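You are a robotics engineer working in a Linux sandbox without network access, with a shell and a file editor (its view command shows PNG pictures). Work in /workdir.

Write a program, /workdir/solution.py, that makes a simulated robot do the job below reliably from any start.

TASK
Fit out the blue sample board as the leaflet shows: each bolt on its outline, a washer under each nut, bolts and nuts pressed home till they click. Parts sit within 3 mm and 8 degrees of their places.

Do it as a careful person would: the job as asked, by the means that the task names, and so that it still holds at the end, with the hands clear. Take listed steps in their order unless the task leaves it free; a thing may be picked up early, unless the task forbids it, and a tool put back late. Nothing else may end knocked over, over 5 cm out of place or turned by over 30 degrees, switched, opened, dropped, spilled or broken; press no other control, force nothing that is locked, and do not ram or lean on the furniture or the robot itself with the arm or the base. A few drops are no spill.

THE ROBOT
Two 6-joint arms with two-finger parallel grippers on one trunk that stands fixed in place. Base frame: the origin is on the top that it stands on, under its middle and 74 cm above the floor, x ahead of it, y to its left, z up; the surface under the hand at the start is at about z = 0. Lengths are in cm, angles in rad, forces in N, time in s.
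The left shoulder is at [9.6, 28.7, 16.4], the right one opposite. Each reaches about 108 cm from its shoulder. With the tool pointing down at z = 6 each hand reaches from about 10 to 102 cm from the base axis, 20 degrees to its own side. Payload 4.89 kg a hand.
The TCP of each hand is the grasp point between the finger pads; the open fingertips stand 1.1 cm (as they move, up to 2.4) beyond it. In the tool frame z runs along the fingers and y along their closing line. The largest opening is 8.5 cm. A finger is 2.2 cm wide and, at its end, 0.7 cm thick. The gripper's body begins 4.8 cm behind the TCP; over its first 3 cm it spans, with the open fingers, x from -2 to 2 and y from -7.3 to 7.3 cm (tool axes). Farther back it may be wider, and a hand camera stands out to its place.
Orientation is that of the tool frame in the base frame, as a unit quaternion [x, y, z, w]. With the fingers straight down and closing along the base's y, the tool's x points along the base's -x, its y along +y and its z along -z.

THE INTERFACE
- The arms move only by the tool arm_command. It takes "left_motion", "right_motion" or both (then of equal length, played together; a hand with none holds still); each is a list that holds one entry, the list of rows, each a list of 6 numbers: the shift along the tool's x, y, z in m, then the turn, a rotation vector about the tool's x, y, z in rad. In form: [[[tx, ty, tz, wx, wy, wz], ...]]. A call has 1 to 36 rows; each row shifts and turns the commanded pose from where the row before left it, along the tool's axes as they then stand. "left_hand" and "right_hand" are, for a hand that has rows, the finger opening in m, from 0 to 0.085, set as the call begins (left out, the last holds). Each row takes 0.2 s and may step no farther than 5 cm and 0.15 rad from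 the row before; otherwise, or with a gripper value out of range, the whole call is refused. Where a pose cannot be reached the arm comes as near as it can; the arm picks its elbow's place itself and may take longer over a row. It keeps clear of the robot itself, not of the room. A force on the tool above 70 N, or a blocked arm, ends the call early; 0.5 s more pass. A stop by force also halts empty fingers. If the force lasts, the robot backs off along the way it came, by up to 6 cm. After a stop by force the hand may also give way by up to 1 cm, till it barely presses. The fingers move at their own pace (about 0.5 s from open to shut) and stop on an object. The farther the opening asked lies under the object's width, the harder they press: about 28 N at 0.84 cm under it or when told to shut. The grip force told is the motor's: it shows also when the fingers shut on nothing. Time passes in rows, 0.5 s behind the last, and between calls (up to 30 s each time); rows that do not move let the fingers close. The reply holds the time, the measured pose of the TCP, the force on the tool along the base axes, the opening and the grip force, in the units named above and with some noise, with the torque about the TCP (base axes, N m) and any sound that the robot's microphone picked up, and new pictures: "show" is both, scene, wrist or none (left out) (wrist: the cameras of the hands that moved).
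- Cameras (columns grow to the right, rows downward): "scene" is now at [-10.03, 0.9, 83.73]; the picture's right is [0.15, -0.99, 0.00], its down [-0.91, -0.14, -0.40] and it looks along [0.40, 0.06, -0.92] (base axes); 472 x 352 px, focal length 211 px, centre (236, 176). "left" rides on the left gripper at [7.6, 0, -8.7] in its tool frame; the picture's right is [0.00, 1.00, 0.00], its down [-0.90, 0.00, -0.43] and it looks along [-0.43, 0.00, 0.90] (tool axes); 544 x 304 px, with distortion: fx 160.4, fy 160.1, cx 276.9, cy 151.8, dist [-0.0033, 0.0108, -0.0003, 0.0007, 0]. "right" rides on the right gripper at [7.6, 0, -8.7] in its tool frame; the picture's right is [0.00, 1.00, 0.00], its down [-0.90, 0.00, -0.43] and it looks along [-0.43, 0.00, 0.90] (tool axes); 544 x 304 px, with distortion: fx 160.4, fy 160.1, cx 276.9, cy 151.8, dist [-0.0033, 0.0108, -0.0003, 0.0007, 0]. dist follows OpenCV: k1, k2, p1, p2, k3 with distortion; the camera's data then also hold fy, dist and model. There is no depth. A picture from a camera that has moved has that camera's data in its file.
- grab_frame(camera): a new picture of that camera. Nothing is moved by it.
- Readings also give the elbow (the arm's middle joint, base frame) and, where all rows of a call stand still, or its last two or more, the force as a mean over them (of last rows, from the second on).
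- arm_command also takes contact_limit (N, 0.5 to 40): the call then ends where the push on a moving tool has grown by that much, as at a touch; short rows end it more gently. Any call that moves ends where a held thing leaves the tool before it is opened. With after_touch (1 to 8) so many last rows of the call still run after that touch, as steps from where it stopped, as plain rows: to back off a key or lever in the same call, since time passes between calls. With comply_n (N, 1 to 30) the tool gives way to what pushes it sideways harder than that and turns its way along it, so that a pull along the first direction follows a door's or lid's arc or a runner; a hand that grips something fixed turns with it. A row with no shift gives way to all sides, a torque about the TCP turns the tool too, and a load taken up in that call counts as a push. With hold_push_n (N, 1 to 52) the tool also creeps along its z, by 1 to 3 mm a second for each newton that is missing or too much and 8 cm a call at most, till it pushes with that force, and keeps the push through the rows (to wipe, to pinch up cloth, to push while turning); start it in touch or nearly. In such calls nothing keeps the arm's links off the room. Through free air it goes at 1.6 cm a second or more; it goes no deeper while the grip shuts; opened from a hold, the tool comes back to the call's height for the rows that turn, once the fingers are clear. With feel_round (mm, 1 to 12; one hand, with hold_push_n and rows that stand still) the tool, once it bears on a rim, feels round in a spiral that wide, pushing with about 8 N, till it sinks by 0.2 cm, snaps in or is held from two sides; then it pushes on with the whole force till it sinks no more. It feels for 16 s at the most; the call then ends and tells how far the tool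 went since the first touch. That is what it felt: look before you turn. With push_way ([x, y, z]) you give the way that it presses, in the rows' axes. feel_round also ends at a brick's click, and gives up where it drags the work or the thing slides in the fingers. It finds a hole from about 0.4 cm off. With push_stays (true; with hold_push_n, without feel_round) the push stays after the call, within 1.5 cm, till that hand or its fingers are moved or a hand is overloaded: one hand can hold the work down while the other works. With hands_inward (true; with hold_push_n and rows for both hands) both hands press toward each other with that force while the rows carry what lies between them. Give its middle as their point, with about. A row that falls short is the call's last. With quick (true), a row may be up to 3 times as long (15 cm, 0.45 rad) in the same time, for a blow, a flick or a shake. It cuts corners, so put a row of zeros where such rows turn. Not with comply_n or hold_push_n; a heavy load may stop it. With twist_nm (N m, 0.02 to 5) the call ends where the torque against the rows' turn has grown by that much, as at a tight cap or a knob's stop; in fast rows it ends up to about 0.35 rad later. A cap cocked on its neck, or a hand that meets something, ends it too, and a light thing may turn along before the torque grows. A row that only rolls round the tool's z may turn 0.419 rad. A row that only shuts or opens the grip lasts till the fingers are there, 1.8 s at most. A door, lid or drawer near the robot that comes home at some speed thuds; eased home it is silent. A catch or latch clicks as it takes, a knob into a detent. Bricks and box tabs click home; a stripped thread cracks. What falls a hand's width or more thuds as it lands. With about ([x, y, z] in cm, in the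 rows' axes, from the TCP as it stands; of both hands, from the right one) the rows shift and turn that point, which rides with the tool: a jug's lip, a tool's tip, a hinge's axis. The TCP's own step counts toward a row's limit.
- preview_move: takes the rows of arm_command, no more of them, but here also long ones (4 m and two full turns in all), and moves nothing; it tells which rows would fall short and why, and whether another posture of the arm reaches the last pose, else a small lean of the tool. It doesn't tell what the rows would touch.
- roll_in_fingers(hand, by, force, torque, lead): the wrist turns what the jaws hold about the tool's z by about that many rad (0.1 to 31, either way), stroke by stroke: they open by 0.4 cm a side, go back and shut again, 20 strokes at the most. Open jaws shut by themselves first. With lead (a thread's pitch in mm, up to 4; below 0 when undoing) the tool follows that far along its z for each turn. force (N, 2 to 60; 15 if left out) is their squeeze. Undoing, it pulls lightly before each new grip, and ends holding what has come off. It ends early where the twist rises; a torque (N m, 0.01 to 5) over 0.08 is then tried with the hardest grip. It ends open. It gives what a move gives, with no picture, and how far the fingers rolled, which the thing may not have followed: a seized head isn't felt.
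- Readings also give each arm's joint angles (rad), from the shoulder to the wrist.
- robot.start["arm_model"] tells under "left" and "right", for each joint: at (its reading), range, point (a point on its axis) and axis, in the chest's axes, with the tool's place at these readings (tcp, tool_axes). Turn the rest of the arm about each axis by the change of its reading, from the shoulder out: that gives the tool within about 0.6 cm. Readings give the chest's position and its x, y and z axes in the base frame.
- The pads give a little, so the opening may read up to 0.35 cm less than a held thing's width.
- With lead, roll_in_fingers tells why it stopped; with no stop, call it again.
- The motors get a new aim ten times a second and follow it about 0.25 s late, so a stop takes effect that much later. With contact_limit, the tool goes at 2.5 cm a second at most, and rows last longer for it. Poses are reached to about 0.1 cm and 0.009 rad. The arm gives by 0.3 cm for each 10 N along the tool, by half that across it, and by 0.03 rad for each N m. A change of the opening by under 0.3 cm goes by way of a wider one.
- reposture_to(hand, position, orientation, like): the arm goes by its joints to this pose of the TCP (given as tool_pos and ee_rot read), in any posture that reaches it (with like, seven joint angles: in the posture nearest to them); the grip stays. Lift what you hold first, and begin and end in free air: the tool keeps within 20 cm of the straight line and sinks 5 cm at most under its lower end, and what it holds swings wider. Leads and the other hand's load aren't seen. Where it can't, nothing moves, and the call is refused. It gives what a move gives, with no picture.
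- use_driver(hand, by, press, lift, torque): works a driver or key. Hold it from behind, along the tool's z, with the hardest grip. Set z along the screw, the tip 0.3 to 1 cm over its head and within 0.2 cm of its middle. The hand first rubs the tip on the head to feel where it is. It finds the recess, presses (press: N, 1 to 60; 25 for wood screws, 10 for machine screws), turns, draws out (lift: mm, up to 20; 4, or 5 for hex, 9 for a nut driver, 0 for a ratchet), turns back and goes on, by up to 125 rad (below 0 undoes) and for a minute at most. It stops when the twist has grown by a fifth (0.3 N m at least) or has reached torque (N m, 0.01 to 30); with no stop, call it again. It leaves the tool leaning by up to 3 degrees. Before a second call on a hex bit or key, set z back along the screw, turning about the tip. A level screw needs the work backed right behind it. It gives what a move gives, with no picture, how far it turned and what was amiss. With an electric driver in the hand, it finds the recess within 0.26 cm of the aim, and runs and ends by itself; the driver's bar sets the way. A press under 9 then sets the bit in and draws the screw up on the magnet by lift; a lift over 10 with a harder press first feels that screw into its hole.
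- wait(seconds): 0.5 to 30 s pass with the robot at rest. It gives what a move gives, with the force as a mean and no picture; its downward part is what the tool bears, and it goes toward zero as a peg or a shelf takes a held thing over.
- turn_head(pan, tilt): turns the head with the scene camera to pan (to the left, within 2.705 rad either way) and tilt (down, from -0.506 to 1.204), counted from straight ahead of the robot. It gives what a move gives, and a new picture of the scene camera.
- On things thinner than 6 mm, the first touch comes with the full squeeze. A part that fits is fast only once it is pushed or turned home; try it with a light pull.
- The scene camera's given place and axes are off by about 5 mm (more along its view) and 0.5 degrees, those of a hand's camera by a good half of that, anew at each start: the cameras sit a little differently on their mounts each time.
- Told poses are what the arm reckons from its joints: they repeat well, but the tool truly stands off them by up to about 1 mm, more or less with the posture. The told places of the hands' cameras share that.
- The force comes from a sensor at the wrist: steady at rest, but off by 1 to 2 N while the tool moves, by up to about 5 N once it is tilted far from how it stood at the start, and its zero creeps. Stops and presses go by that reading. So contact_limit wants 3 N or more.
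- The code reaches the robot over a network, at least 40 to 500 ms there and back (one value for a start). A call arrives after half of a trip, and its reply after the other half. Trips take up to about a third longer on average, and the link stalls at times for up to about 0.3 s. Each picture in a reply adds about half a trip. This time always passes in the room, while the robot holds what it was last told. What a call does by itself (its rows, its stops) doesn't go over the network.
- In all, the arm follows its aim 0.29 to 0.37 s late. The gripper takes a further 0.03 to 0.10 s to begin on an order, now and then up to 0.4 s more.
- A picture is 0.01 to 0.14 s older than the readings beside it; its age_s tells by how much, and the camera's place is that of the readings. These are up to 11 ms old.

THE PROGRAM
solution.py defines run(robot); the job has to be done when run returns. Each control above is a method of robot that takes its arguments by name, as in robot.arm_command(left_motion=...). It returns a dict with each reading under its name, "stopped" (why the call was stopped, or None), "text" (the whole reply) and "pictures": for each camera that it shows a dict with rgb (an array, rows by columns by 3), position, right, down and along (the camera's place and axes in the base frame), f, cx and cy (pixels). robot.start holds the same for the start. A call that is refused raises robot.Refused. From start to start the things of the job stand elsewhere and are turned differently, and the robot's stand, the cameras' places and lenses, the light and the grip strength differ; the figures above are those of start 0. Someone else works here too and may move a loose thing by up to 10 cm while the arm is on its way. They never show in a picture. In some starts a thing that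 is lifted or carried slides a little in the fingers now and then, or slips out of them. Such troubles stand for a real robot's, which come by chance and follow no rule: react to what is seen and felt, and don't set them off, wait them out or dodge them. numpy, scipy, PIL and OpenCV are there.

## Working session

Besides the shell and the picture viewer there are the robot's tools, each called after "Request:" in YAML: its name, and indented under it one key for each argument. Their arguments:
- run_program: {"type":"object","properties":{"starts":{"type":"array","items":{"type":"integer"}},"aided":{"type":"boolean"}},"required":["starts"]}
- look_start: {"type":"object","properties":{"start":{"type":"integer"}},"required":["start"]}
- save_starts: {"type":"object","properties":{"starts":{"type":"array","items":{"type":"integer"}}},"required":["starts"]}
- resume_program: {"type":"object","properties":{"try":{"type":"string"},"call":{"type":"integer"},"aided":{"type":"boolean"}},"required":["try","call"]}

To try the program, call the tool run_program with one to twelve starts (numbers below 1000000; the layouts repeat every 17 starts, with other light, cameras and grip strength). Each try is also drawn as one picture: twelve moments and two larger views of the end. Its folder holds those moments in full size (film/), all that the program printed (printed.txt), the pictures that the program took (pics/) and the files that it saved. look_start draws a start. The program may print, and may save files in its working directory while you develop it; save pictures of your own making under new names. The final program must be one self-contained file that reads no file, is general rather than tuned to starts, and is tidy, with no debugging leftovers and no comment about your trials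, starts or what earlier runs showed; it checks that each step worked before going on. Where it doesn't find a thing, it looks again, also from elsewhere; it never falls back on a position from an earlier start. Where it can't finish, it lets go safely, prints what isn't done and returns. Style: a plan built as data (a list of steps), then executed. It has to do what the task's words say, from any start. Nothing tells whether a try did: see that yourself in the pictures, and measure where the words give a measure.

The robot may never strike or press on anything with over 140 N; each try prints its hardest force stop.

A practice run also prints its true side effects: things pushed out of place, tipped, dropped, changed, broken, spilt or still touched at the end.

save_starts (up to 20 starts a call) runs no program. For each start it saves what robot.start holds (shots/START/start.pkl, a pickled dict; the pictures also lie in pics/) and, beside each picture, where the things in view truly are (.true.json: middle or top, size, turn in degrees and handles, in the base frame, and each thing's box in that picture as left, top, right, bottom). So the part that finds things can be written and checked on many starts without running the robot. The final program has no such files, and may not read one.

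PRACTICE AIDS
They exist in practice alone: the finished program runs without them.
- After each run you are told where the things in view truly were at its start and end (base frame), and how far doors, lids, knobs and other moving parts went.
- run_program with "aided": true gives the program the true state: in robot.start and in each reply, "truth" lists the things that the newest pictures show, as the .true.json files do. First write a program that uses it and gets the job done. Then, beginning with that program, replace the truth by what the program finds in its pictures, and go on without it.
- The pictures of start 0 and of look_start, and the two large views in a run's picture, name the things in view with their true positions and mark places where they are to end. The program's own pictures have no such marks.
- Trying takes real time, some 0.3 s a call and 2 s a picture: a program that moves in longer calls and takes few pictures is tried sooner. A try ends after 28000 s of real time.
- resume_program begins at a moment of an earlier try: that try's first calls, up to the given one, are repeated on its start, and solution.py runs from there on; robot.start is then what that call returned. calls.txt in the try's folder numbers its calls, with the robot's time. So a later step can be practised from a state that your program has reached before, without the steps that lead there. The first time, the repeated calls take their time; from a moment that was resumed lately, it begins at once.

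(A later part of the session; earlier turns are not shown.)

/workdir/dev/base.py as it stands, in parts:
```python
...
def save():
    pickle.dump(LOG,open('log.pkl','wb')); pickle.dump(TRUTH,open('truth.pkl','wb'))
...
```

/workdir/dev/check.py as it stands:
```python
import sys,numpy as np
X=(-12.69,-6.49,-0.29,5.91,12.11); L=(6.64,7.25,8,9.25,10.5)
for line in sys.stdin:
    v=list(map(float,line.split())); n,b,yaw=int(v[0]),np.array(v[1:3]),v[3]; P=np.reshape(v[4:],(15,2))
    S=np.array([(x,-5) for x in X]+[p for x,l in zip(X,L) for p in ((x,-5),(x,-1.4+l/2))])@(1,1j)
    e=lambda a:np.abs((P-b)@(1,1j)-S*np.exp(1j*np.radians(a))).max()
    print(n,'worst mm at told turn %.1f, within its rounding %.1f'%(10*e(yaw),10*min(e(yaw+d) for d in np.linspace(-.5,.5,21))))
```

Request:
run_program:
  starts: [20010,20012,31009,31011,42007,42009,42011,53011,53013,64016,75001,86019]

```text
start 20010: the program ran to its end; ended at 1335 s after 706 calls; force stops 0; side effects: none; picture: runs/040_start20010/film.png
truly, at the start (base frame, cm): blue sample board middle [33.5, 12.7, 2.7], turned -93.0 degrees; size ten washer middle [42.1, -23.9, 2.7], turned -86.0 degrees; size twelve washer middle [41.5, -14.4, 2.7], turned -86.0 degrees; size sixteen washer middle [42.4, -28.7, 2.8], turned -86.0 degrees; size twenty washer middle [41.2, -9.6, 2.8], turned -86.0 degrees; size twenty-four washer middle [41.8, -19.1, 2.8], turned -86.0 degrees; size ten nut middle [53.0, -12.4, 0.4], turned 96.0 degrees; size ten bolt middle [36.8, 49.6, 2.3], turned -85.0 degrees; size twelve bolt middle [45.3, 42.8, 0.8], turned 156.0 degrees; size sixteen nut middle [48.5, -2.3, 0.7], turned 168.0 degrees; size sixteen bolt middle [36.2, 60.5, 1.0], turned -160.0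 degrees; size twenty nut middle [12.3, -8.5, 0.8], turned -169.0 degrees; size twenty bolt middle [38.0, 34.7, 3.1], turned -85.0 degrees; size twenty-four nut middle [27.9, -8.2, 1.0], turned 80.0 degrees; washer board middle [41.8, -19.1, 1.6], turned -86.0 degrees; leaflet middle [61.4, 13.0, 13.3], turned -90.0 degrees
truly, at the end (base frame, cm): blue sample board middle [33.5, 12.7, 2.7], turned -93.0 degrees; size ten washer middle [29.2, 25.6, 2.2], turned -28.0 degrees; size twelve washer middle [28.9, 19.4, 2.2], turned -179.0 degrees; size sixteen washer middle [28.6, 13.2, 2.3], turned 1.0 degrees; size twenty washer middle [28.2, 7.0, 2.3], turned 1.0 degrees; size twenty-four washer middle [27.8, 0.9, 2.3], turned 1.0 degrees; size ten nut middle [29.2, 25.6, 2.7], turned 26.0 degrees; size ten bolt middle [36.1, 25.2, 3.3], turned -93.0 degrees; size twelve nut middle [28.9, 19.4, 2.9], turned -94.0 degrees; size twelve bolt middle [36.1, 19.0, 3.4], turned -94.0 degrees; size sixteen nut middle [28.5, 13.2, 3.1], turned 147.0 degrees; size sixteen bolt middle [36.1, 12.8, 3.7], turned -94.0 degrees; size twenty nut middle [28.2, 7.1, 3.2], turned -34.0 degrees; size twenty bolt middle [36.4, 6.6, 4.0], turned -93.0 degrees; size twenty-four nut middle [27.8, 0.9, 3.5], turned 147.0 degrees; size twenty-four bolt middle [36.7, 0.4, 4.4], turned -93.0 degrees
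fit the M16 nut: it isn't under the hand
The board is fitted out.

start 20012: the program ran to its end; ended at 1182 s after 680 calls; force stops 0; side effects: none; picture: runs/040_start20012/film.png
truly, at the start (base frame, cm): blue sample board middle [33.5, 3.0, 2.7], turned -90.0 degrees; size ten washer middle [37.9, -36.3, 2.7], turned -79.0 degrees; size twelve washer middle [36.0, -26.9, 2.7], turned -79.0 degrees; size sixteen washer middle [38.8, -41.0, 2.8], turned -79.0 degrees; size twenty washer middle [35.1, -22.1, 2.8], turned -79.0 degrees; size twenty-four washer middle [37.0, -31.6, 2.8], turned -79.0 degrees; size ten nut middle [46.9, -22.6, 0.4], turned 129.0 degrees; size twelve bolt middle [29.9, 21.7, 0.8], turned -96.0 degrees; size sixteen nut middle [56.4, -23.9, 0.7], turned 65.0 degrees; size sixteen bolt middle [41.1, 46.9, 1.0], turned 180.0 degrees; size twenty nut middle [15.2, -3.5, 0.8], turned -127.0 degrees; size twenty bolt middle [46.3, 30.7, 1.3], turned -88.0 degrees; size twenty-four nut middle [17.0, -18.7, 1.0], turned -112.0 degrees; leaflet middle [61.4, 3.0, 13.3], turned -90.0 degrees; washer board middle [37.0, -31.6, 1.6], turned -79.0 degrees; bolt rest middle [35.5, 34.8, 2.2], turned -90.0 degrees
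truly, at the end (base frame, cm): blue sample board middle [33.5, 2.9, 2.7], turned -90.0 degrees; size twelve washer middle [28.5, 9.4, 2.2], turned -166.0 degrees; size sixteen washer middle [28.4, 3.2, 2.3], turned 15.0 degrees; size twenty washer middle [28.5, -2.9, 2.3], turned -16.0 degrees; size twenty-four washer middle [28.6, -9.2, 2.3], turned 14.0 degrees; size ten nut middle [28.4, 15.6, 2.7], turned 91.0 degrees; size ten bolt middle [35.4, 15.6, 3.3], turned -89.0 degrees; size twelve nut middle [28.5, 9.4, 2.9], turned 90.0 degrees; size twelve bolt middle [35.7, 9.5, 3.4], turned -90.0 degrees; size sixteen nut middle [28.5, 3.2, 3.1], turned 30.0 degrees; size sixteen bolt middle [36.1, 3.3, 3.7], turned -89.0 degrees; size twenty nut middle [28.5, -3.0, 3.2], turned 150.0 degrees; size twenty bolt middle [36.7, -2.9, 4.0], turned -89.0 degrees; size twenty-four nut middle [28.5, -9.2, 3.5], turned -149.0 degrees; size twenty-four bolt middle [37.4, -9.1, 4.4], turned -90.0 degrees; leaflet middle [61.4, 3.0, 13.3], turned -90.0 degrees
The board is fitted out.

start 31009: the program ran to its end; ended at 1287 s after 807 calls; force stops 0; side effects: none; picture: runs/040_start31009/film.png
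truly, at the start (base frame, cm): blue sample board middle [33.5, 12.7, 2.7], turned -93.0 degrees; size ten washer middle [42.1, -23.9, 2.7], turned -86.0 degrees; size twelve washer middle [41.5, -14.4, 2.7], turned -86.0 degrees; size sixteen washer middle [42.4, -28.7, 2.8], turned -86.0 degrees; size twenty washer middle [41.2, -9.6, 2.8], turned -86.0 degrees; size twenty-four washer middle [41.8, -19.1, 2.8], turned -86.0 degrees; size ten nut middle [53.0, -12.4, 0.4], turned 96.0 degrees; size ten bolt middle [36.8, 49.6, 2.3], turned -85.0 degrees; size twelve bolt middle [45.3, 42.8, 0.8], turned 156.0 degrees; size sixteen nut middle [48.5, -2.3, 0.7], turned 168.0 degrees; size sixteen bolt middle [36.2, 60.5, 1.0], turned -160.0 degrees; size twenty bolt middle [38.0, 34.7, 3.1], turned -85.0 degrees; size twenty-four nut middle [27.9, -8.2, 1.0], turned 80.0 degrees; leaflet middle [61.4, 13.0, 13.3], turned -90.0 degrees; washer board middle [41.8, -19.1, 1.6], turned -86.0 degrees; pivot washer middle [43.5, 67.4, 2.8], turned -90.0 degrees
truly, at the end (base frame, cm): blue sample board middle [33.5, 12.7, 2.7], turned -93.0 degrees; size ten washer middle [29.2, 25.7, 2.2], turned -10.0 degrees; size twelve washer middle [28.9, 19.4, 2.2], turned -180.0 degrees; size sixteen washer middle [28.5, 13.3, 2.3], turned 1.0 degrees; size twenty washer middle [28.1, 7.0, 2.3], turned 1.0 degrees; size twenty-four washer middle [27.7, 0.9, 2.3], turned 1.0 degrees; size ten nut middle [29.2, 25.7, 2.7], turned 26.0 degrees; size ten bolt middle [36.1, 25.2, 3.3], turned -93.0 degrees; size twelve nut middle [28.9, 19.5, 2.9], turned -93.0 degrees; size twelve bolt middle [36.1, 19.0, 3.4], turned -93.0 degrees; size sixteen nut middle [28.5, 13.3, 3.1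], turned 147.0 degrees; size sixteen bolt middle [36.1, 12.8, 3.7], turned -93.0 degrees; size twenty nut middle [28.1, 7.1, 3.2], turned -33.0 degrees; size twenty bolt middle [36.3, 6.6, 4.0], turned -94.0 degrees; size twenty-four nut middle [27.7, 0.9, 3.5], turned 146.0 degrees; size twenty-four bolt middle [36.6, 0.4, 4.4], turned 86.0 degrees
fit the M24 bolt: the left arm was stopped (stopped in row 3 (left hand): the held thing left the tool; the commanded pose is now the measured one)
fit the M10 bolt: it has left the fingers
The board is fitted out.

start 31011: the program ran to its end; ended at 1098 s after 680 calls; force stops 0; side effects: none; picture: runs/040_start31011/film.png
truly, at the start (base frame, cm): blue sample board middle [33.5, 3.0, 2.7], turned -90.0 degrees; size ten washer middle [37.9, -36.3, 2.7], turned -79.0 degrees; size twelve washer middle [36.0, -26.9, 2.7], turned -79.0 degrees; size sixteen washer middle [38.8, -41.0, 2.8], turned -79.0 degrees; size twenty washer middle [35.1, -22.1, 2.8], turned -79.0 degrees; size twenty-four washer middle [37.0, -31.6, 2.8], turned -79.0 degrees; size ten nut middle [46.9, -22.6, 0.4], turned 129.0 degrees; size ten bolt middle [35.5, 40.1, 2.3], turned -90.0 degrees; size twelve bolt middle [29.9, 21.7, 0.8], turned -96.0 degrees; size sixteen nut middle [56.4, -23.9, 0.7], turned 65.0 degrees; size twenty nut middle [15.2, -3.5, 0.8], turned -127.0 degrees; size twenty bolt middle [46.3, 30.7, 1.3], turned -88.0 degrees; size twenty-four nut middle [17.0, -18.7, 1.0], turned -112.0 degrees; washer board middle [37.0, -31.6, 1.6], turned -79.0 degrees; leaflet middle [61.4, 3.0, 13.3], turned -90.0 degrees; bolt rest middle [35.5, 34.8, 2.2], turned -90.0 degrees
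truly, at the end (base frame, cm): blue sample board middle [33.5, 3.0, 2.7], turned -90.0 degrees; size twelve washer middle [28.5, 9.5, 2.2], turned -166.0 degrees; size sixteen washer middle [28.5, 3.3, 2.3], turned 13.0 degrees; size twenty washer middle [28.5, -2.9, 2.3], turned -17.0 degrees; size twenty-four washer middle [28.5, -9.1, 2.3], turned 14.0 degrees; size ten nut middle [28.5, 15.7, 2.7], turned 90.0 degrees; size ten bolt middle [35.4, 15.7, 3.3], turned -90.0 degrees; size twelve nut middle [28.5, 9.5, 2.9], turned 90.0 degrees; size twelve bolt middle [35.7, 9.5, 3.4], turned -90.0 degrees; size sixteen nut middle [28.5, 3.3, 3.1], turned -30.0 degrees; size sixteen bolt middle [36.1, 3.3, 3.7], turned -90.0 degrees; size twenty nut middle [28.5, -2.9, 3.2], turned 150.0 degrees; size twenty bolt middle [36.7, -2.9, 4.0], turned -90.0 degrees; size twenty-four nut middle [28.5, -9.1, 3.5], turned -150.0 degrees; size twenty-four bolt middle [37.4, -9.1, 4.4], turned -90.0 degrees; leaflet middle [61.4, 3.0, 13.3], turned -90.0 degrees
The board is fitted out.

start 42007: the program ran to its end; ended at 1253 s after 737 calls; force stops 0; side effects: none; picture: runs/040_start42007/film.png
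truly, at the start (base frame, cm): blue sample board middle [28.5, 8.0, 2.7], turned -90.0 degrees; size sixteen washer middle [35.0, -33.4, 2.8], turned -90.0 degrees; size twenty washer middle [35.0, -14.2, 2.8], turned -90.0 degrees; size twenty-four washer middle [35.0, -23.8, 2.8], turned -90.0 degrees; size sixteen nut middle [42.8, 0.2, 0.7], turned 87.0 degrees; size twenty nut middle [13.0, -2.7, 0.8], turned 167.0 degrees; size twenty bolt middle [16.5, 29.8, 1.3], turned 100.0 degrees; size twenty-four nut middle [46.9, -35.0, 1.0], turned -149.0 degrees; size twenty-four bolt middle [43.2, 23.7, 1.7], turned 1.0 degrees; leaflet middle [56.7, 8.7, 13.3], turned -90.0 degrees; washer board middle [35.0, -23.8, 1.6], turned -90.0 degrees; bolt rest middle [30.3, 39.3, 2.2], turned -91.0 degrees
truly, at the end (base frame, cm): blue sample board middle [28.5, 8.0, 2.7], turned -90.0 degrees; size ten washer middle [23.4, 20.7, 2.2], turned -31.0 degrees; size twelve washer middle [23.5, 14.4, 2.2], turned -180.0 degrees; size sixteen washer middle [23.5, 8.2, 2.3], turned 0.0 degrees; size twenty washer middle [23.5, 2.0, 2.3], turned 10.0 degrees; size twenty-four washer middle [23.5, -4.2, 2.3], turned 0.0 degrees; size ten nut middle [23.4, 20.6, 2.7], turned -90.0 degrees; size ten bolt middle [30.4, 20.7, 3.3], turned -90.0 degrees; size twelve nut middle [23.5, 14.4, 2.9], turned 89.0 degrees; size twelve bolt middle [30.7, 14.5, 3.4], turned -90.0 degrees; size sixteen nut middle [23.5, 8.2, 3.1], turned 90.0 degrees; size sixteen bolt middle [31.1, 8.3, 3.7], turned -90.0 degrees; size twenty nut middle [23.5, 2.0, 3.2], turned 30.0 degrees; size twenty bolt middle [31.7, 2.1, 4.0], turned -90.0 degrees; size twenty-four nut middle [23.5, -4.2, 3.5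], turned -150.0 degrees; size twenty-four bolt middle [32.4, -4.1, 4.4], turned -90.0 degrees
fit the M20 nut: it isn't under the hand
The board is fitted out.

start 42009: the program ran to its end; ended at 1179 s after 719 calls; force stops 0; side effects: none; picture: runs/040_start42009/film.png
truly, at the start (base frame, cm): blue sample board middle [20.8, 3.8, 2.7], turned 94.0 degrees; size ten washer middle [35.8, -34.2, 2.7], turned -83.0 degrees; size twelve washer middle [34.6, -24.7, 2.7], turned -83.0 degrees; size twenty washer middle [34.0, -19.9, 2.8], turned -83.0 degrees; size twenty-four washer middle [35.2, -29.5, 2.8], turned -83.0 degrees; size ten nut middle [42.9, -25.5, 0.4], turned 58.0 degrees; size ten bolt middle [30.9, 40.4, 2.3], turned -92.0 degrees; size twelve bolt middle [41.8, 36.2, 0.8], turned -63.0 degrees; size twenty nut middle [0.8, -29.6, 0.8], turned 175.0 degrees; size twenty bolt middle [38.3, 7.1, 1.3], turned 48.0 degrees; size twenty-four nut middle [22.5, -24.6, 1.0], turned 42.0 degrees; size twenty-four bolt middle [21.1, 29.3, 1.7], turned 26.0 degrees; leaflet middle [56.4, 3.0, 13.3], turned -90.0 degrees; washer board middle [35.2, -29.5, 1.6], turned -83.0 degrees; bolt rest middle [30.6, 35.2, 2.2], turned -92.0 degrees
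truly, at the end (base frame, cm): blue sample board middle [20.7, 3.7, 2.7], turned 94.0 degrees; size ten washer middle [26.5, -8.7, 2.2], turned -168.0 degrees; size twelve washer middle [26.2, -2.4, 2.2], turned 14.0 degrees; size sixteen washer middle [25.8, 3.7, 2.3], turned 14.0 degrees; size twenty washer middle [25.4, 10.0, 2.3], turned 12.0 degrees; size twenty-four washer middle [25.0, 16.1, 2.3], turned 13.0 degrees; size ten nut middle [26.5, -8.6, 2.7], turned 33.0 degrees; size ten bolt middle [19.6, -9.1, 3.3], turned 94.0 degrees; size twelve nut middle [26.1, -2.4, 2.9], turned -88.0 degrees; size twelve bolt middle [18.9, -2.9, 3.4], turned 94.0 degrees; size sixteen nut middle [25.7, 3.7, 3.1], turned -27.0 degrees; size sixteen bolt middle [18.1, 3.3, 3.7], turned 93.0 degrees; size twenty nut middle [25.4, 9.9, 3.2], turned -86.0 degrees; size twenty bolt middle [17.2, 9.4, 4.0], turned 94.0 degrees; size twenty-four nut middle [25.0, 16.1, 3.5], turned 94.0 degrees; size twenty-four bolt middle [16.1, 15.6, 4.4], turned 93.0 degrees
The board is fitted out.

start 42011: the program ran to its end; ended at 1120 s after 716 calls; force stops 0; side effects: none; picture: runs/040_start42011/film.png
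truly, at the start (base frame, cm): blue sample board middle [22.4, -10.8, 2.7], turned -80.0 degrees; size ten washer middle [41.5, -42.7, 2.7], turned -85.0 degrees; size twelve washer middle [40.7, -33.2, 2.7], turned -85.0 degrees; size sixteen washer middle [41.9, -47.5, 2.8], turned -85.0 degrees; size twenty washer middle [40.2, -28.4, 2.8], turned -85.0 degrees; size twenty-four washer middle [41.1, -38.0, 2.8], turned -85.0 degrees; size ten nut middle [48.5, -28.6, 0.4], turned -116.0 degrees; size ten bolt middle [40.5, 34.0, 2.3], turned -88.0 degrees; size twelve bolt middle [24.3, 23.2, 0.8], turned 5.0 degrees; size sixteen nut middle [39.2, -6.8, 0.7], turned 161.0 degrees; size sixteen bolt middle [46.7, 8.8, 1.0], turned 30.0 degrees; size twenty nut middle [29.2, -41.0, 0.8], turned -100.0 degrees; size twenty bolt middle [26.4, 15.2, 1.3], turned -101.0 degrees; size twenty-four nut middle [45.3, -7.0, 1.0], turned -63.0 degrees; size twenty-four bolt middle [39.4, 43.1, 1.5], turned 0.0 degrees; leaflet middle [61.3, -6.1, 13.3], turned -90.0 degrees
truly, at the end (base frame, cm): blue sample board middle [22.4, -10.8, 2.7], turned -80.0 degrees; size ten washer middle [15.3, 0.8, 2.2], turned -13.0 degrees; size twelve washer middle [16.3, -5.3, 2.2], turned 18.0 degrees; size sixteen washer middle [17.4, -11.4, 2.3], turned 15.0 degrees; size twenty washer middle [18.6, -17.5, 2.3], turned -163.0 degrees; size twenty-four washer middle [19.6, -23.6, 2.3], turned 15.0 degrees; size ten nut middle [15.2, 0.8, 2.7], turned -19.0 degrees; size ten bolt middle [22.0, 2.0, 3.3], turned -80.0 degrees; size twelve nut middle [16.3, -5.3, 2.9], turned 101.0 degrees; size twelve bolt middle [23.4, -4.0, 3.4], turned -79.0 degrees; size sixteen nut middle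 [17.4, -11.4, 3.1], turned -139.0 degrees; size sixteen bolt middle [24.9, -10.1, 3.7], turned -80.0 degrees; size twenty nut middle [18.6, -17.5, 3.2], turned -20.0 degrees; size twenty bolt middle [26.6, -16.0, 4.0], turned -80.0 degrees; size twenty-four nut middle [19.7, -23.6, 3.5], turned -20.0 degrees; size twenty-four bolt middle [28.4, -22.0, 4.4], turned 72.0 degrees
The board is fitted out.

start 53011: the program ran to its end; ended at 1154 s after 688 calls; force stops 0; side effects: none; picture: runs/040_start53011/film.png
truly, at the start (base frame, cm): blue sample board middle [25.1, 2.5, 2.7], turned -4.0 degrees; size ten washer middle [38.4, -34.6, 2.7], turned -77.0 degrees; size twelve washer middle [36.4, -25.3, 2.7], turned -77.0 degrees; size sixteen washer middle [39.5, -39.3, 2.8], turned -77.0 degrees; size twenty washer middle [35.3, -20.6, 2.8], turned -77.0 degrees; size twenty-four washer middle [37.4, -30.0, 2.8], turned -77.0 degrees; size ten bolt middle [35.4, 40.5, 2.3], turned -94.0 degrees; size twelve bolt middle [26.9, 39.1, 0.8], turned -160.0 degrees; size sixteen nut middle [48.5, -42.3, 0.7], turned -10.0 degrees; size sixteen bolt middle [33.9, 49.9, 1.0], turned -58.0 degrees; size twenty nut middle [48.5, -28.3, 0.8], turned -91.0 degrees; size twenty bolt middle [22.5, 26.3, 1.3], turned 88.0 degrees; size twenty-four nut middle [25.9, -34.3, 1.0], turned 24.0 degrees; size twenty-four bolt middle [44.2, 21.8, 1.7], turned 168.0 degrees; leaflet middle [60.1, 0.4, 13.3], turned -94.0 degrees; washer board middle [37.4, -30.0, 1.6], turned -77.0 degrees
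truly, at the end (base frame, cm): blue sample board middle [25.1, 2.5, 2.7], turned -4.0 degrees; size ten washer middle [12.1, -1.6, 2.2], turned 69.0 degrees; size twelve washer middle [18.2, -2.0, 2.2], turned -81.0 degrees; size sixteen washer middle [24.5, -2.5, 2.3], turned 100.0 degrees; size twenty washer middle [30.6, -2.9, 2.3], turned -79.0 degrees; size twenty-four washer middle [36.8, -3.3, 2.3], turned 100.0 degrees; size ten nut middle [12.0, -1.6, 2.7], turned -124.0 degrees; size ten bolt middle [12.5, 5.3, 3.3], turned -4.0 degrees; size twelve nut middle [18.2, -2.1, 2.9], turned 115.0 degrees; size twelve bolt middle [18.7, 5.2, 3.4], turned -4.0 degrees; size sixteen nut middle [24.4, -2.5, 3.1], turned 116.0 degrees; size sixteen bolt middle [25.0, 5.1, 3.7], turned -4.0 degrees; size twenty nut middle [30.6, -2.9, 3.2], turned -4.0 degrees; size twenty bolt middle [31.2, 5.3, 4.1], turned -4.0 degrees; size twenty-four nut middle [36.8, -3.4, 3.5], turned -4.0 degrees; size twenty-four bolt middle [37.4, 5.5, 4.4], turned -4.0 degrees
The board is fitted out.

start 53013: the program ran to its end; ended at 1139 s after 695 calls; force stops 0; side effects: none; picture: runs/040_start53013/film.png
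truly, at the start (base frame, cm): blue sample board middle [36.9, 8.1, 2.7], turned -95.0 degrees; size ten washer middle [43.4, -29.3, 2.7], turned -80.0 degrees; size twelve washer middle [41.8, -19.8, 2.7], turned -80.0 degrees; size sixteen washer middle [44.2, -34.0, 2.8], turned -80.0 degrees; size twenty washer middle [41.0, -15.1, 2.8], turned -80.0 degrees; size twenty-four washer middle [42.6, -24.6, 2.8], turned -80.0 degrees; size ten bolt middle [35.5, 45.1, 2.3], turned -90.0 degrees; size twelve bolt middle [43.5, 31.9, 0.8], turned -160.0 degrees; size sixteen nut middle [47.0, -40.4, 0.7], turned -179.0 degrees; size sixteen bolt middle [40.5, 54.2, 1.0], turned -113.0 degrees; size twenty nut middle [34.0, -40.3, 0.8], turned 9.0 degrees; size twenty-four nut middle [10.0, -23.1, 1.0], turned 76.0 degrees; size twenty-four bolt middle [21.4, 37.0, 1.7], turned 63.0 degrees; leaflet middle [60.5, 7.9, 13.3], turned -90.0 degrees; washer board middle [42.6, -24.6, 1.6], turned -80.0 degrees
truly, at the end (base frame, cm): blue sample board middle [36.9, 8.0, 2.7], turned -95.0 degrees; size ten washer middle [33.1, 21.1, 2.2], turned -172.0 degrees; size twelve washer middle [32.6, 14.9, 2.2], turned -173.0 degrees; size sixteen washer middle [32.0, 8.7, 2.3], turned 10.0 degrees; size twenty washer middle [31.4, 2.6, 2.3], turned 7.0 degrees; size twenty-four washer middle [30.8, -3.6, 2.3], turned 10.0 degrees; size ten nut middle [33.1, 21.1, 2.7], turned -94.0 degrees; size ten bolt middle [40.0, 20.5, 3.3], turned -95.0 degrees; size twelve nut middle [32.5, 14.9, 2.9], turned -35.0 degrees; size twelve bolt middle [39.7, 14.3, 3.4], turned -95.0 degrees; size sixteen nut middle [32.0, 8.8, 3.1], turned -155.0 degrees; size sixteen bolt middle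 [39.6, 8.1, 3.7], turned -95.0 degrees; size twenty nut middle [31.4, 2.6, 3.2], turned 25.0 degrees; size twenty bolt middle [39.6, 1.9, 4.0], turned -95.0 degrees; size twenty-four nut middle [30.9, -3.6, 3.5], turned 145.0 degrees; size twenty-four bolt middle [39.7, -4.4, 4.4], turned -95.0 degrees
The board is fitted out.

start 64016: the program ran to its end; ended at 1180 s after 714 calls; force stops 0; side effects: none; picture: runs/040_start64016/film.png
truly, at the start (base frame, cm): blue sample board middle [21.2, 2.7, 2.7], turned 81.0 degrees; size ten washer middle [39.3, -35.8, 2.7], turned -90.0 degrees; size twelve washer middle [39.3, -26.2, 2.7], turned -90.0 degrees; size sixteen washer middle [39.3, -40.6, 2.8], turned -90.0 degrees; size twenty washer middle [39.2, -21.4, 2.8], turned -90.0 degrees; size twenty-four washer middle [39.3, -31.0, 2.8], turned -90.0 degrees; size ten bolt middle [35.1, 40.3, 2.3], turned -94.0 degrees; size twelve nut middle [36.5, -3.0, 0.5], turned -66.0 degrees; size twelve bolt middle [39.5, 30.9, 0.9], turned -173.0 degrees; size sixteen nut middle [28.5, -25.5, 0.7], turned 22.0 degrees; size sixteen bolt middle [42.1, 18.5, 1.0], turned 166.0 degrees; size twenty nut middle [49.2, -26.9, 0.8], turned 114.0 degrees; size twenty bolt middle [25.2, 32.5, 1.3], turned -174.0 degrees; size twenty-four nut middle [25.6, -39.3, 1.0], turned -85.0 degrees; size twenty-four bolt middle [46.7, 40.0, 1.7], turned -71.0 degrees; leaflet middle [61.4, 3.0, 13.3], turned -90.0 degrees
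truly, at the end (base frame, cm): blue sample board middle [21.2, 2.7, 2.7], turned 81.0 degrees; size ten washer middle [24.2, -10.6, 2.2], turned 172.0 degrees; size twelve washer middle [25.2, -4.5, 2.2], turned -8.0 degrees; size sixteen washer middle [26.1, 1.7, 2.3], turned 22.0 degrees; size twenty washer middle [27.0, 7.8, 2.3], turned -8.0 degrees; size twenty-four washer middle [28.0, 13.9, 2.3], turned -16.0 degrees; size ten nut middle [24.2, -10.6, 2.7], turned -38.0 degrees; size ten bolt middle [17.3, -9.6, 3.3], turned 81.0 degrees; size twelve nut middle [25.1, -4.5, 2.9], turned -39.0 degrees; size twelve bolt middle [18.0, -3.4, 3.4], turned 82.0 degrees; size sixteen nut middle [26.1, 1.6, 3.1], turned 82.0 degrees; size sixteen bolt middle [18.6, 2.8, 3.7], turned 82.0 degrees; size twenty nut middle [27.0, 7.7, 3.2], turned 141.0 degrees; size twenty bolt middle [18.9, 9.0, 4.0], turned 81.0 degrees; size twenty-four nut middle [27.9, 13.9, 3.5], turned -39.0 degrees; size twenty-four bolt middle [19.2, 15.2, 4.4], turned 82.0 degrees
fit the M12 bolt: the fingers don't get down beside it
The board is fitted out.

start 75001: the program ran to its end; ended at 1329 s after 863 calls; force stops 0; side effects: none; picture: runs/040_start75001/film.png
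truly, at the start (base frame, cm): blue sample board middle [28.3, -1.3, 2.7], turned -92.0 degrees; size ten washer middle [35.3, -39.8, 2.7], turned -88.0 degrees; size twelve washer middle [35.0, -30.2, 2.7], turned -88.0 degrees; size sixteen washer middle [35.4, -44.6, 2.8], turned -88.0 degrees; size twenty washer middle [34.9, -25.4, 2.8], turned -88.0 degrees; size twenty-four washer middle [35.2, -35.0, 2.8], turned -88.0 degrees; size ten bolt middle [31.6, 34.8, 2.3], turned -89.0 degrees; size twelve nut middle [42.3, -14.5, 0.5], turned -158.0 degrees; size twelve bolt middle [16.4, 25.1, 0.8], turned 127.0 degrees; size sixteen nut middle [28.1, -25.9, 0.7], turned 121.0 degrees; size sixteen bolt middle [41.9, 33.9, 1.0], turned -50.0 degrees; size twenty nut middle [21.4, -25.0, 0.8], turned 170.0 degrees; size twenty bolt middle [11.9, 0.9, 1.3], turned 28.0 degrees; size twenty-four bolt middle [22.0, 45.4, 1.7], turned 26.0 degrees; leaflet middle [56.4, -2.0, 13.3], turned -90.0 degrees; washer board middle [35.2, -35.0, 1.6], turned -88.0 degrees
truly, at the end (base frame, cm): blue sample board middle [28.8, -1.4, 2.7], turned -91.0 degrees; size ten washer middle [24.0, 11.4, 2.2], turned -28.0 degrees; size twelve washer middle [23.9, 5.2, 2.2], turned -180.0 degrees; size sixteen washer middle [23.8, -0.9, 2.3], turned 30.0 degrees; size twenty washer middle [23.7, -7.2, 2.3], turned -179.0 degrees; size twenty-four washer middle [23.6, -13.4, 2.3], turned -179.0 degrees; size ten nut middle [24.1, 11.4, 2.7], turned 89.0 degrees; size ten bolt middle [31.0, 11.3, 3.3], turned -91.0 degrees; size twelve nut middle [23.9, 5.2, 2.9], turned -152.0 degrees; size twelve bolt middle [31.2, 5.1, 3.4], turned -91.0 degrees; size sixteen nut middle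 [23.8, -1.0, 3.1], turned -91.0 degrees; size sixteen bolt middle [31.4, -1.1, 3.7], turned -91.0 degrees; size twenty nut middle [23.7, -7.2, 3.2], turned 149.0 degrees; size twenty bolt middle [32.0, -7.3, 4.1], turned -91.0 degrees; size twenty-four nut middle [23.6, -13.4, 3.5], turned -91.0 degrees; size twenty-four bolt middle [32.4, -13.6, 4.4], turned -91.0 degrees
fit the M24 bolt: its head doesn't meet the clip
fit the M12 nut: it isn't under the hand
The board is fitted out.

start 86019: the program ran to its end; ended at 1326 s after 798 calls; force stops 0; side effects: none; picture: runs/040_start86019/film.png
truly, at the start (base frame, cm): blue sample board middle [30.1, 2.1, 2.7], turned -89.0 degrees; size twelve washer middle [34.0, -28.4, 2.7], turned -95.0 degrees; size sixteen washer middle [32.7, -42.7, 2.8], turned -95.0 degrees; size twenty washer middle [34.5, -23.6, 2.8], turned -95.0 degrees; size twenty-four washer middle [33.6, -33.2, 2.8], turned -95.0 degrees; size ten bolt middle [30.5, 40.1, 2.3], turned -90.0 degrees; size twelve nut middle [45.7, -26.2, 0.5], turned 59.0 degrees; size twelve bolt middle [20.5, 36.9, 0.8], turned -131.0 degrees; size sixteen nut middle [12.7, -23.3, 0.7], turned 64.0 degrees; size sixteen bolt middle [36.2, 47.9, 1.7], turned 115.0 degrees; size twenty nut middle [47.9, -32.9, 0.8], turned -175.0 degrees; size twenty bolt middle [40.2, 27.3, 1.3], turned -76.0 degrees; size twenty-four nut middle [9.6, -8.0, 1.0], turned 52.0 degrees; size twenty-four bolt middle [19.8, 30.1, 1.7], turned -85.0 degrees; leaflet middle [53.6, -0.4, 13.3], turned -86.0 degrees; washer board middle [33.6, -33.2, 1.6], turned -95.0 degrees
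truly, at the end (base frame, cm): blue sample board middle [30.2, 2.1, 2.7], turned -88.0 degrees; size ten washer middle [24.8, 14.7, 2.2], turned -155.0 degrees; size twelve washer middle [25.0, 8.4, 2.2], turned 175.0 degrees; size sixteen washer middle [25.1, 2.3, 2.3], turned 25.0 degrees; size twenty washer middle [25.4, -4.0, 2.3], turned 175.0 degrees; size twenty-four washer middle [25.5, -10.1, 2.3], turned -9.0 degrees; size ten nut middle [24.9, 14.7, 2.7], turned -148.0 degrees; size ten bolt middle [31.8, 14.9, 3.3], turned -88.0 degrees; size twelve nut middle [25.0, 8.5, 2.9], turned 33.0 degrees; size twelve bolt middle [32.2, 8.7, 3.4], turned -89.0 degrees; size sixteen nut middle [25.2, 2.3, 3.1], turned 151.0 degrees; size sixteen bolt middle [32.8, 2.5, 3.7], turned 92.0 degrees; size twenty nut middle [25.3, -3.9, 3.2], turned -149.0 degrees; size twenty bolt middle [33.6, -3.7, 4.0], turned -88.0 degrees; size twenty-four nut middle [25.5, -10.1, 3.5], turned -29.0 degrees; size twenty-four bolt middle [34.4, -9.9, 4.4], turned -88.0 degrees
fit the M16 bolt: the left arm was stopped (stopped in row 22 (left hand): the held thing left the tool; the commanded pose is now the measured one)
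fit the M16 bolt: the left arm was stopped (stopped in row 3 (left hand): the held thing left the tool; the commanded pose is now the measured one)
fit the M16 bolt: the fingers don't get down beside it
The board is fitted out.
```

```bash
cd /workdir && cmp solution.py runs/040_start86019/solution.py && echo same file; python3 dev/check.py <<'E'
20010 33.5 12.7 -93 29.2 25.6 28.9 19.4 28.6 13.2 28.2 7.0 27.8 0.9 29.2 25.6 36.1 25.2 28.9 19.4 36.1 19.0 28.5 13.2 36.1 12.8 28.2 7.1 36.4 6.6 27.8 0.9 36.7 0.4
20012 33.5 2.9 -90 28.4 15.6 28.5 9.4 28.4 3.2 28.5 -2.9 28.6 -9.2 28.4 15.6 35.4 15.6 28.5 9.4 35.7 9.5 28.5 3.2 36.1 3.3 28.5 -3.0 36.7 -2.9 28.5 -9.2 37.4 -9.1
31009 33.5 12.7 -93 29.2 25.7 28.9 19.4 28.5 13.3 28.1 7.0 27.7 0.9 29.2 25.7 36.1 25.2 28.9 19.5 36.1 19.0 28.5 13.3 36.1 12.8 28.1 7.1 36.3 6.6 27.7 0.9 36.6 0.4
31011 33.5 3.0 -90 28.5 15.7 28.5 9.5 28.5 3.3 28.5 -2.9 28.5 -9.1 28.5 15.7 35.4 15.7 28.5 9.5 35.7 9.5 28.5 3.3 36.1 3.3 28.5 -2.9 36.7 -2.9 28.5 -9.1 37.4 -9.1
42007 28.5 8.0 -90 23.4 20.7 23.5 14.4 23.5 8.2 23.5 2.0 23.5 -4.2 23.4 20.6 30.4 20.7 23.5 14.4 30.7 14.5 23.5 8.2 31.1 8.3 23.5 2.0 31.7 2.1 23.5 -4.2 32.4 -4.1
42009 20.7 3.7 94 26.5 -8.7 26.2 -2.4 25.8 3.7 25.4 10.0 25.0 16.1 26.5 -8.6 19.6 -9.1 26.1 -2.4 18.9 -2.9 25.7 3.7 18.1 3.3 25.4 9.9 17.2 9.4 25.0 16.1 16.1 15.6
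42011 22.4 -10.8 -80 15.3 0.8 16.3 -5.3 17.4 -11.4 18.6 -17.5 19.6 -23.6 15.2 0.8 22.0 2.0 16.3 -5.3 23.4 -4.0 17.4 -11.4 24.9 -10.1 18.6 -17.5 26.6 -16.0 19.7 -23.6 28.4 -22.0
53011 25.1 2.5 -4 12.1 -1.6 18.2 -2.0 24.5 -2.5 30.6 -2.9 36.8 -3.3 12.0 -1.6 12.5 5.3 18.2 -2.1 18.7 5.2 24.4 -2.5 25.0 5.1 30.6 -2.9 31.2 5.3 36.8 -3.4 37.4 5.5
53013 36.9 8.0 -95 33.1 21.1 32.6 14.9 32.0 8.7 31.4 2.6 30.8 -3.6 33.1 21.1 40.0 20.5 32.5 14.9 39.7 14.3 32.0 8.8 39.6 8.1 31.4 2.6 39.6 1.9 30.9 -3.6 39.7 -4.4
64016 21.2 2.7 81 24.2 -10.6 25.2 -4.5 26.1 1.7 27.0 7.8 28.0 13.9 24.2 -10.6 17.3 -9.6 25.1 -4.5 18.0 -3.4 26.1 1.6 18.6 2.8 27.0 7.7 18.9 9.0 27.9 13.9 19.2 15.2
75001 28.8 -1.4 -91 24.0 11.4 23.9 5.2 23.8 -0.9 23.7 -7.2 23.6 -13.4 24.1 11.4 31.0 11.3 23.9 5.2 31.2 5.1 23.8 -1.0 31.4 -1.1 23.7 -7.2 32.0 -7.3 23.6 -13.4 32.4 -13.6
86019 30.2 2.1 -88 24.8 14.7 25.0 8.4 25.1 2.3 25.4 -4.0 25.5 -10.1 24.9 14.7 31.8 14.9 25.0 8.5 32.2 8.7 25.2 2.3 32.8 2.5 25.3 -3.9 33.6 -3.7 25.5 -10.1 34.4 -9.9
E
python3 - <<'E'
import glob
from PIL import Image,ImageDraw
W=Image.new('RGB',(1400,1173))
for i,r in enumerate((20012,31011,31009,42011,86019,75001)):
    fs=sorted(glob.glob(f'/workdir/runs/040_start{r}/pics/*.png'),key=lambda f:int(f.split('/')[-1].split('_')[0]))
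    im=Image.open(fs[-2]).convert('RGB')
    if i<2: im=im.crop((156,90,396,224))
    im=im.resize((700,391),Image.BICUBIC); ImageDraw.Draw(im).text((5,5),str(r),fill='red'); W.paste(im,(700*(i%2),391*(i//2)))
W.save('/workdir/v/a.png')
E
```

```text
same file
20010 worst mm at told turn 0.9, within its rounding 0.9
20012 worst mm at told turn 1.2, within its rounding 1.1
31009 worst mm at told turn 1.8, within its rounding 1.1
31011 worst mm at told turn 0.5, within its rounding 0.4
42007 worst mm at told turn 1.3, within its rounding 0.9
42009 worst mm at told turn 1.6, within its rounding 1.2
42011 worst mm at told turn 1.2, within its rounding 0.8
53011 worst mm at told turn 1.0, within its rounding 1.0
53013 worst mm at told turn 1.2, within its rounding 1.0
64016 worst mm at told turn 1.3, within its rounding 0.9
75001 worst mm at told turn 1.2, within its rounding 1.1
86019 worst mm at told turn 1.7, within its rounding 1.0
```

View /workdir/v/a.png

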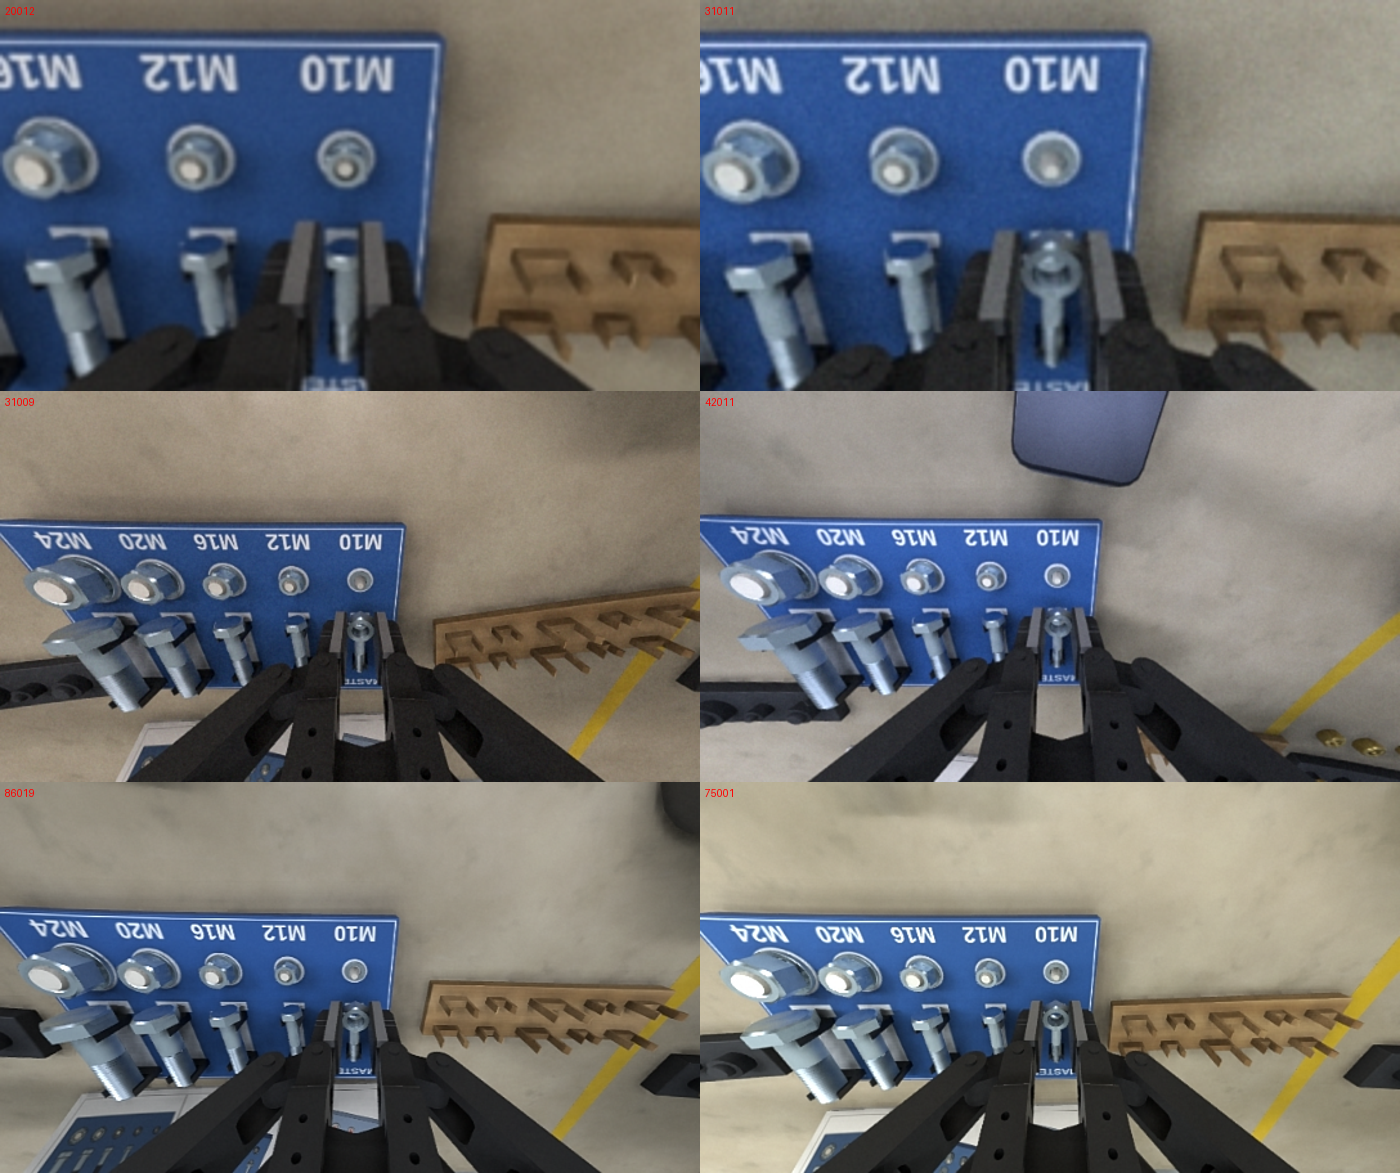

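```bash
cd /workdir && python3 - <<'E'
import glob
from PIL import Image
fs=sorted(glob.glob('/workdir/runs/040_start20012/pics/*.png'),key=lambda f:int(f.split('/')[-1].split('_')[0]))
W=Image.new('RGB',(1400,391))
for i,k in enumerate((-4,-1)): W.paste(Image.open(fs[k]).convert('RGB').crop((156,100,396,234)).resize((700,391),Image.BICUBIC),(700*i,0))
W.save('/workdir/v/a.png')
E
```

```text
(no output)
```

View /workdir/v/a.png

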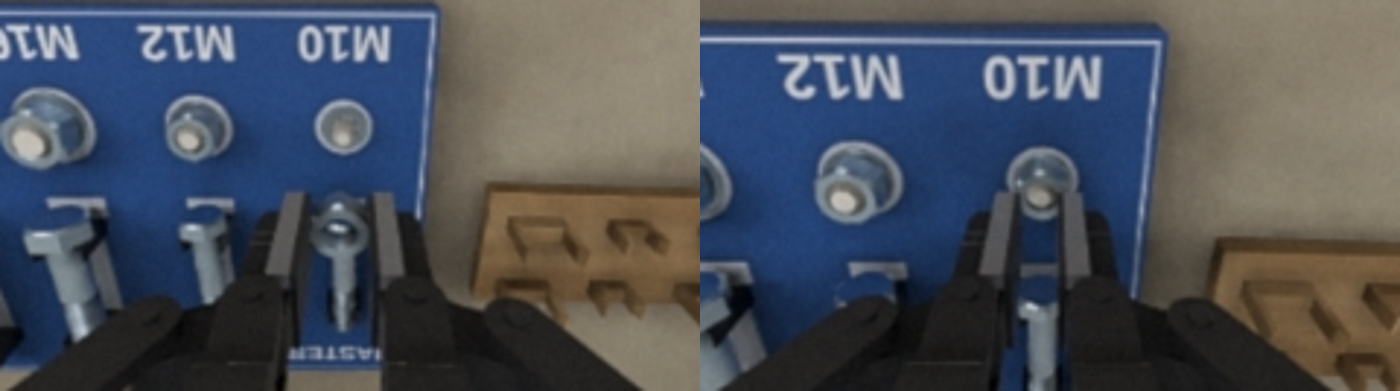

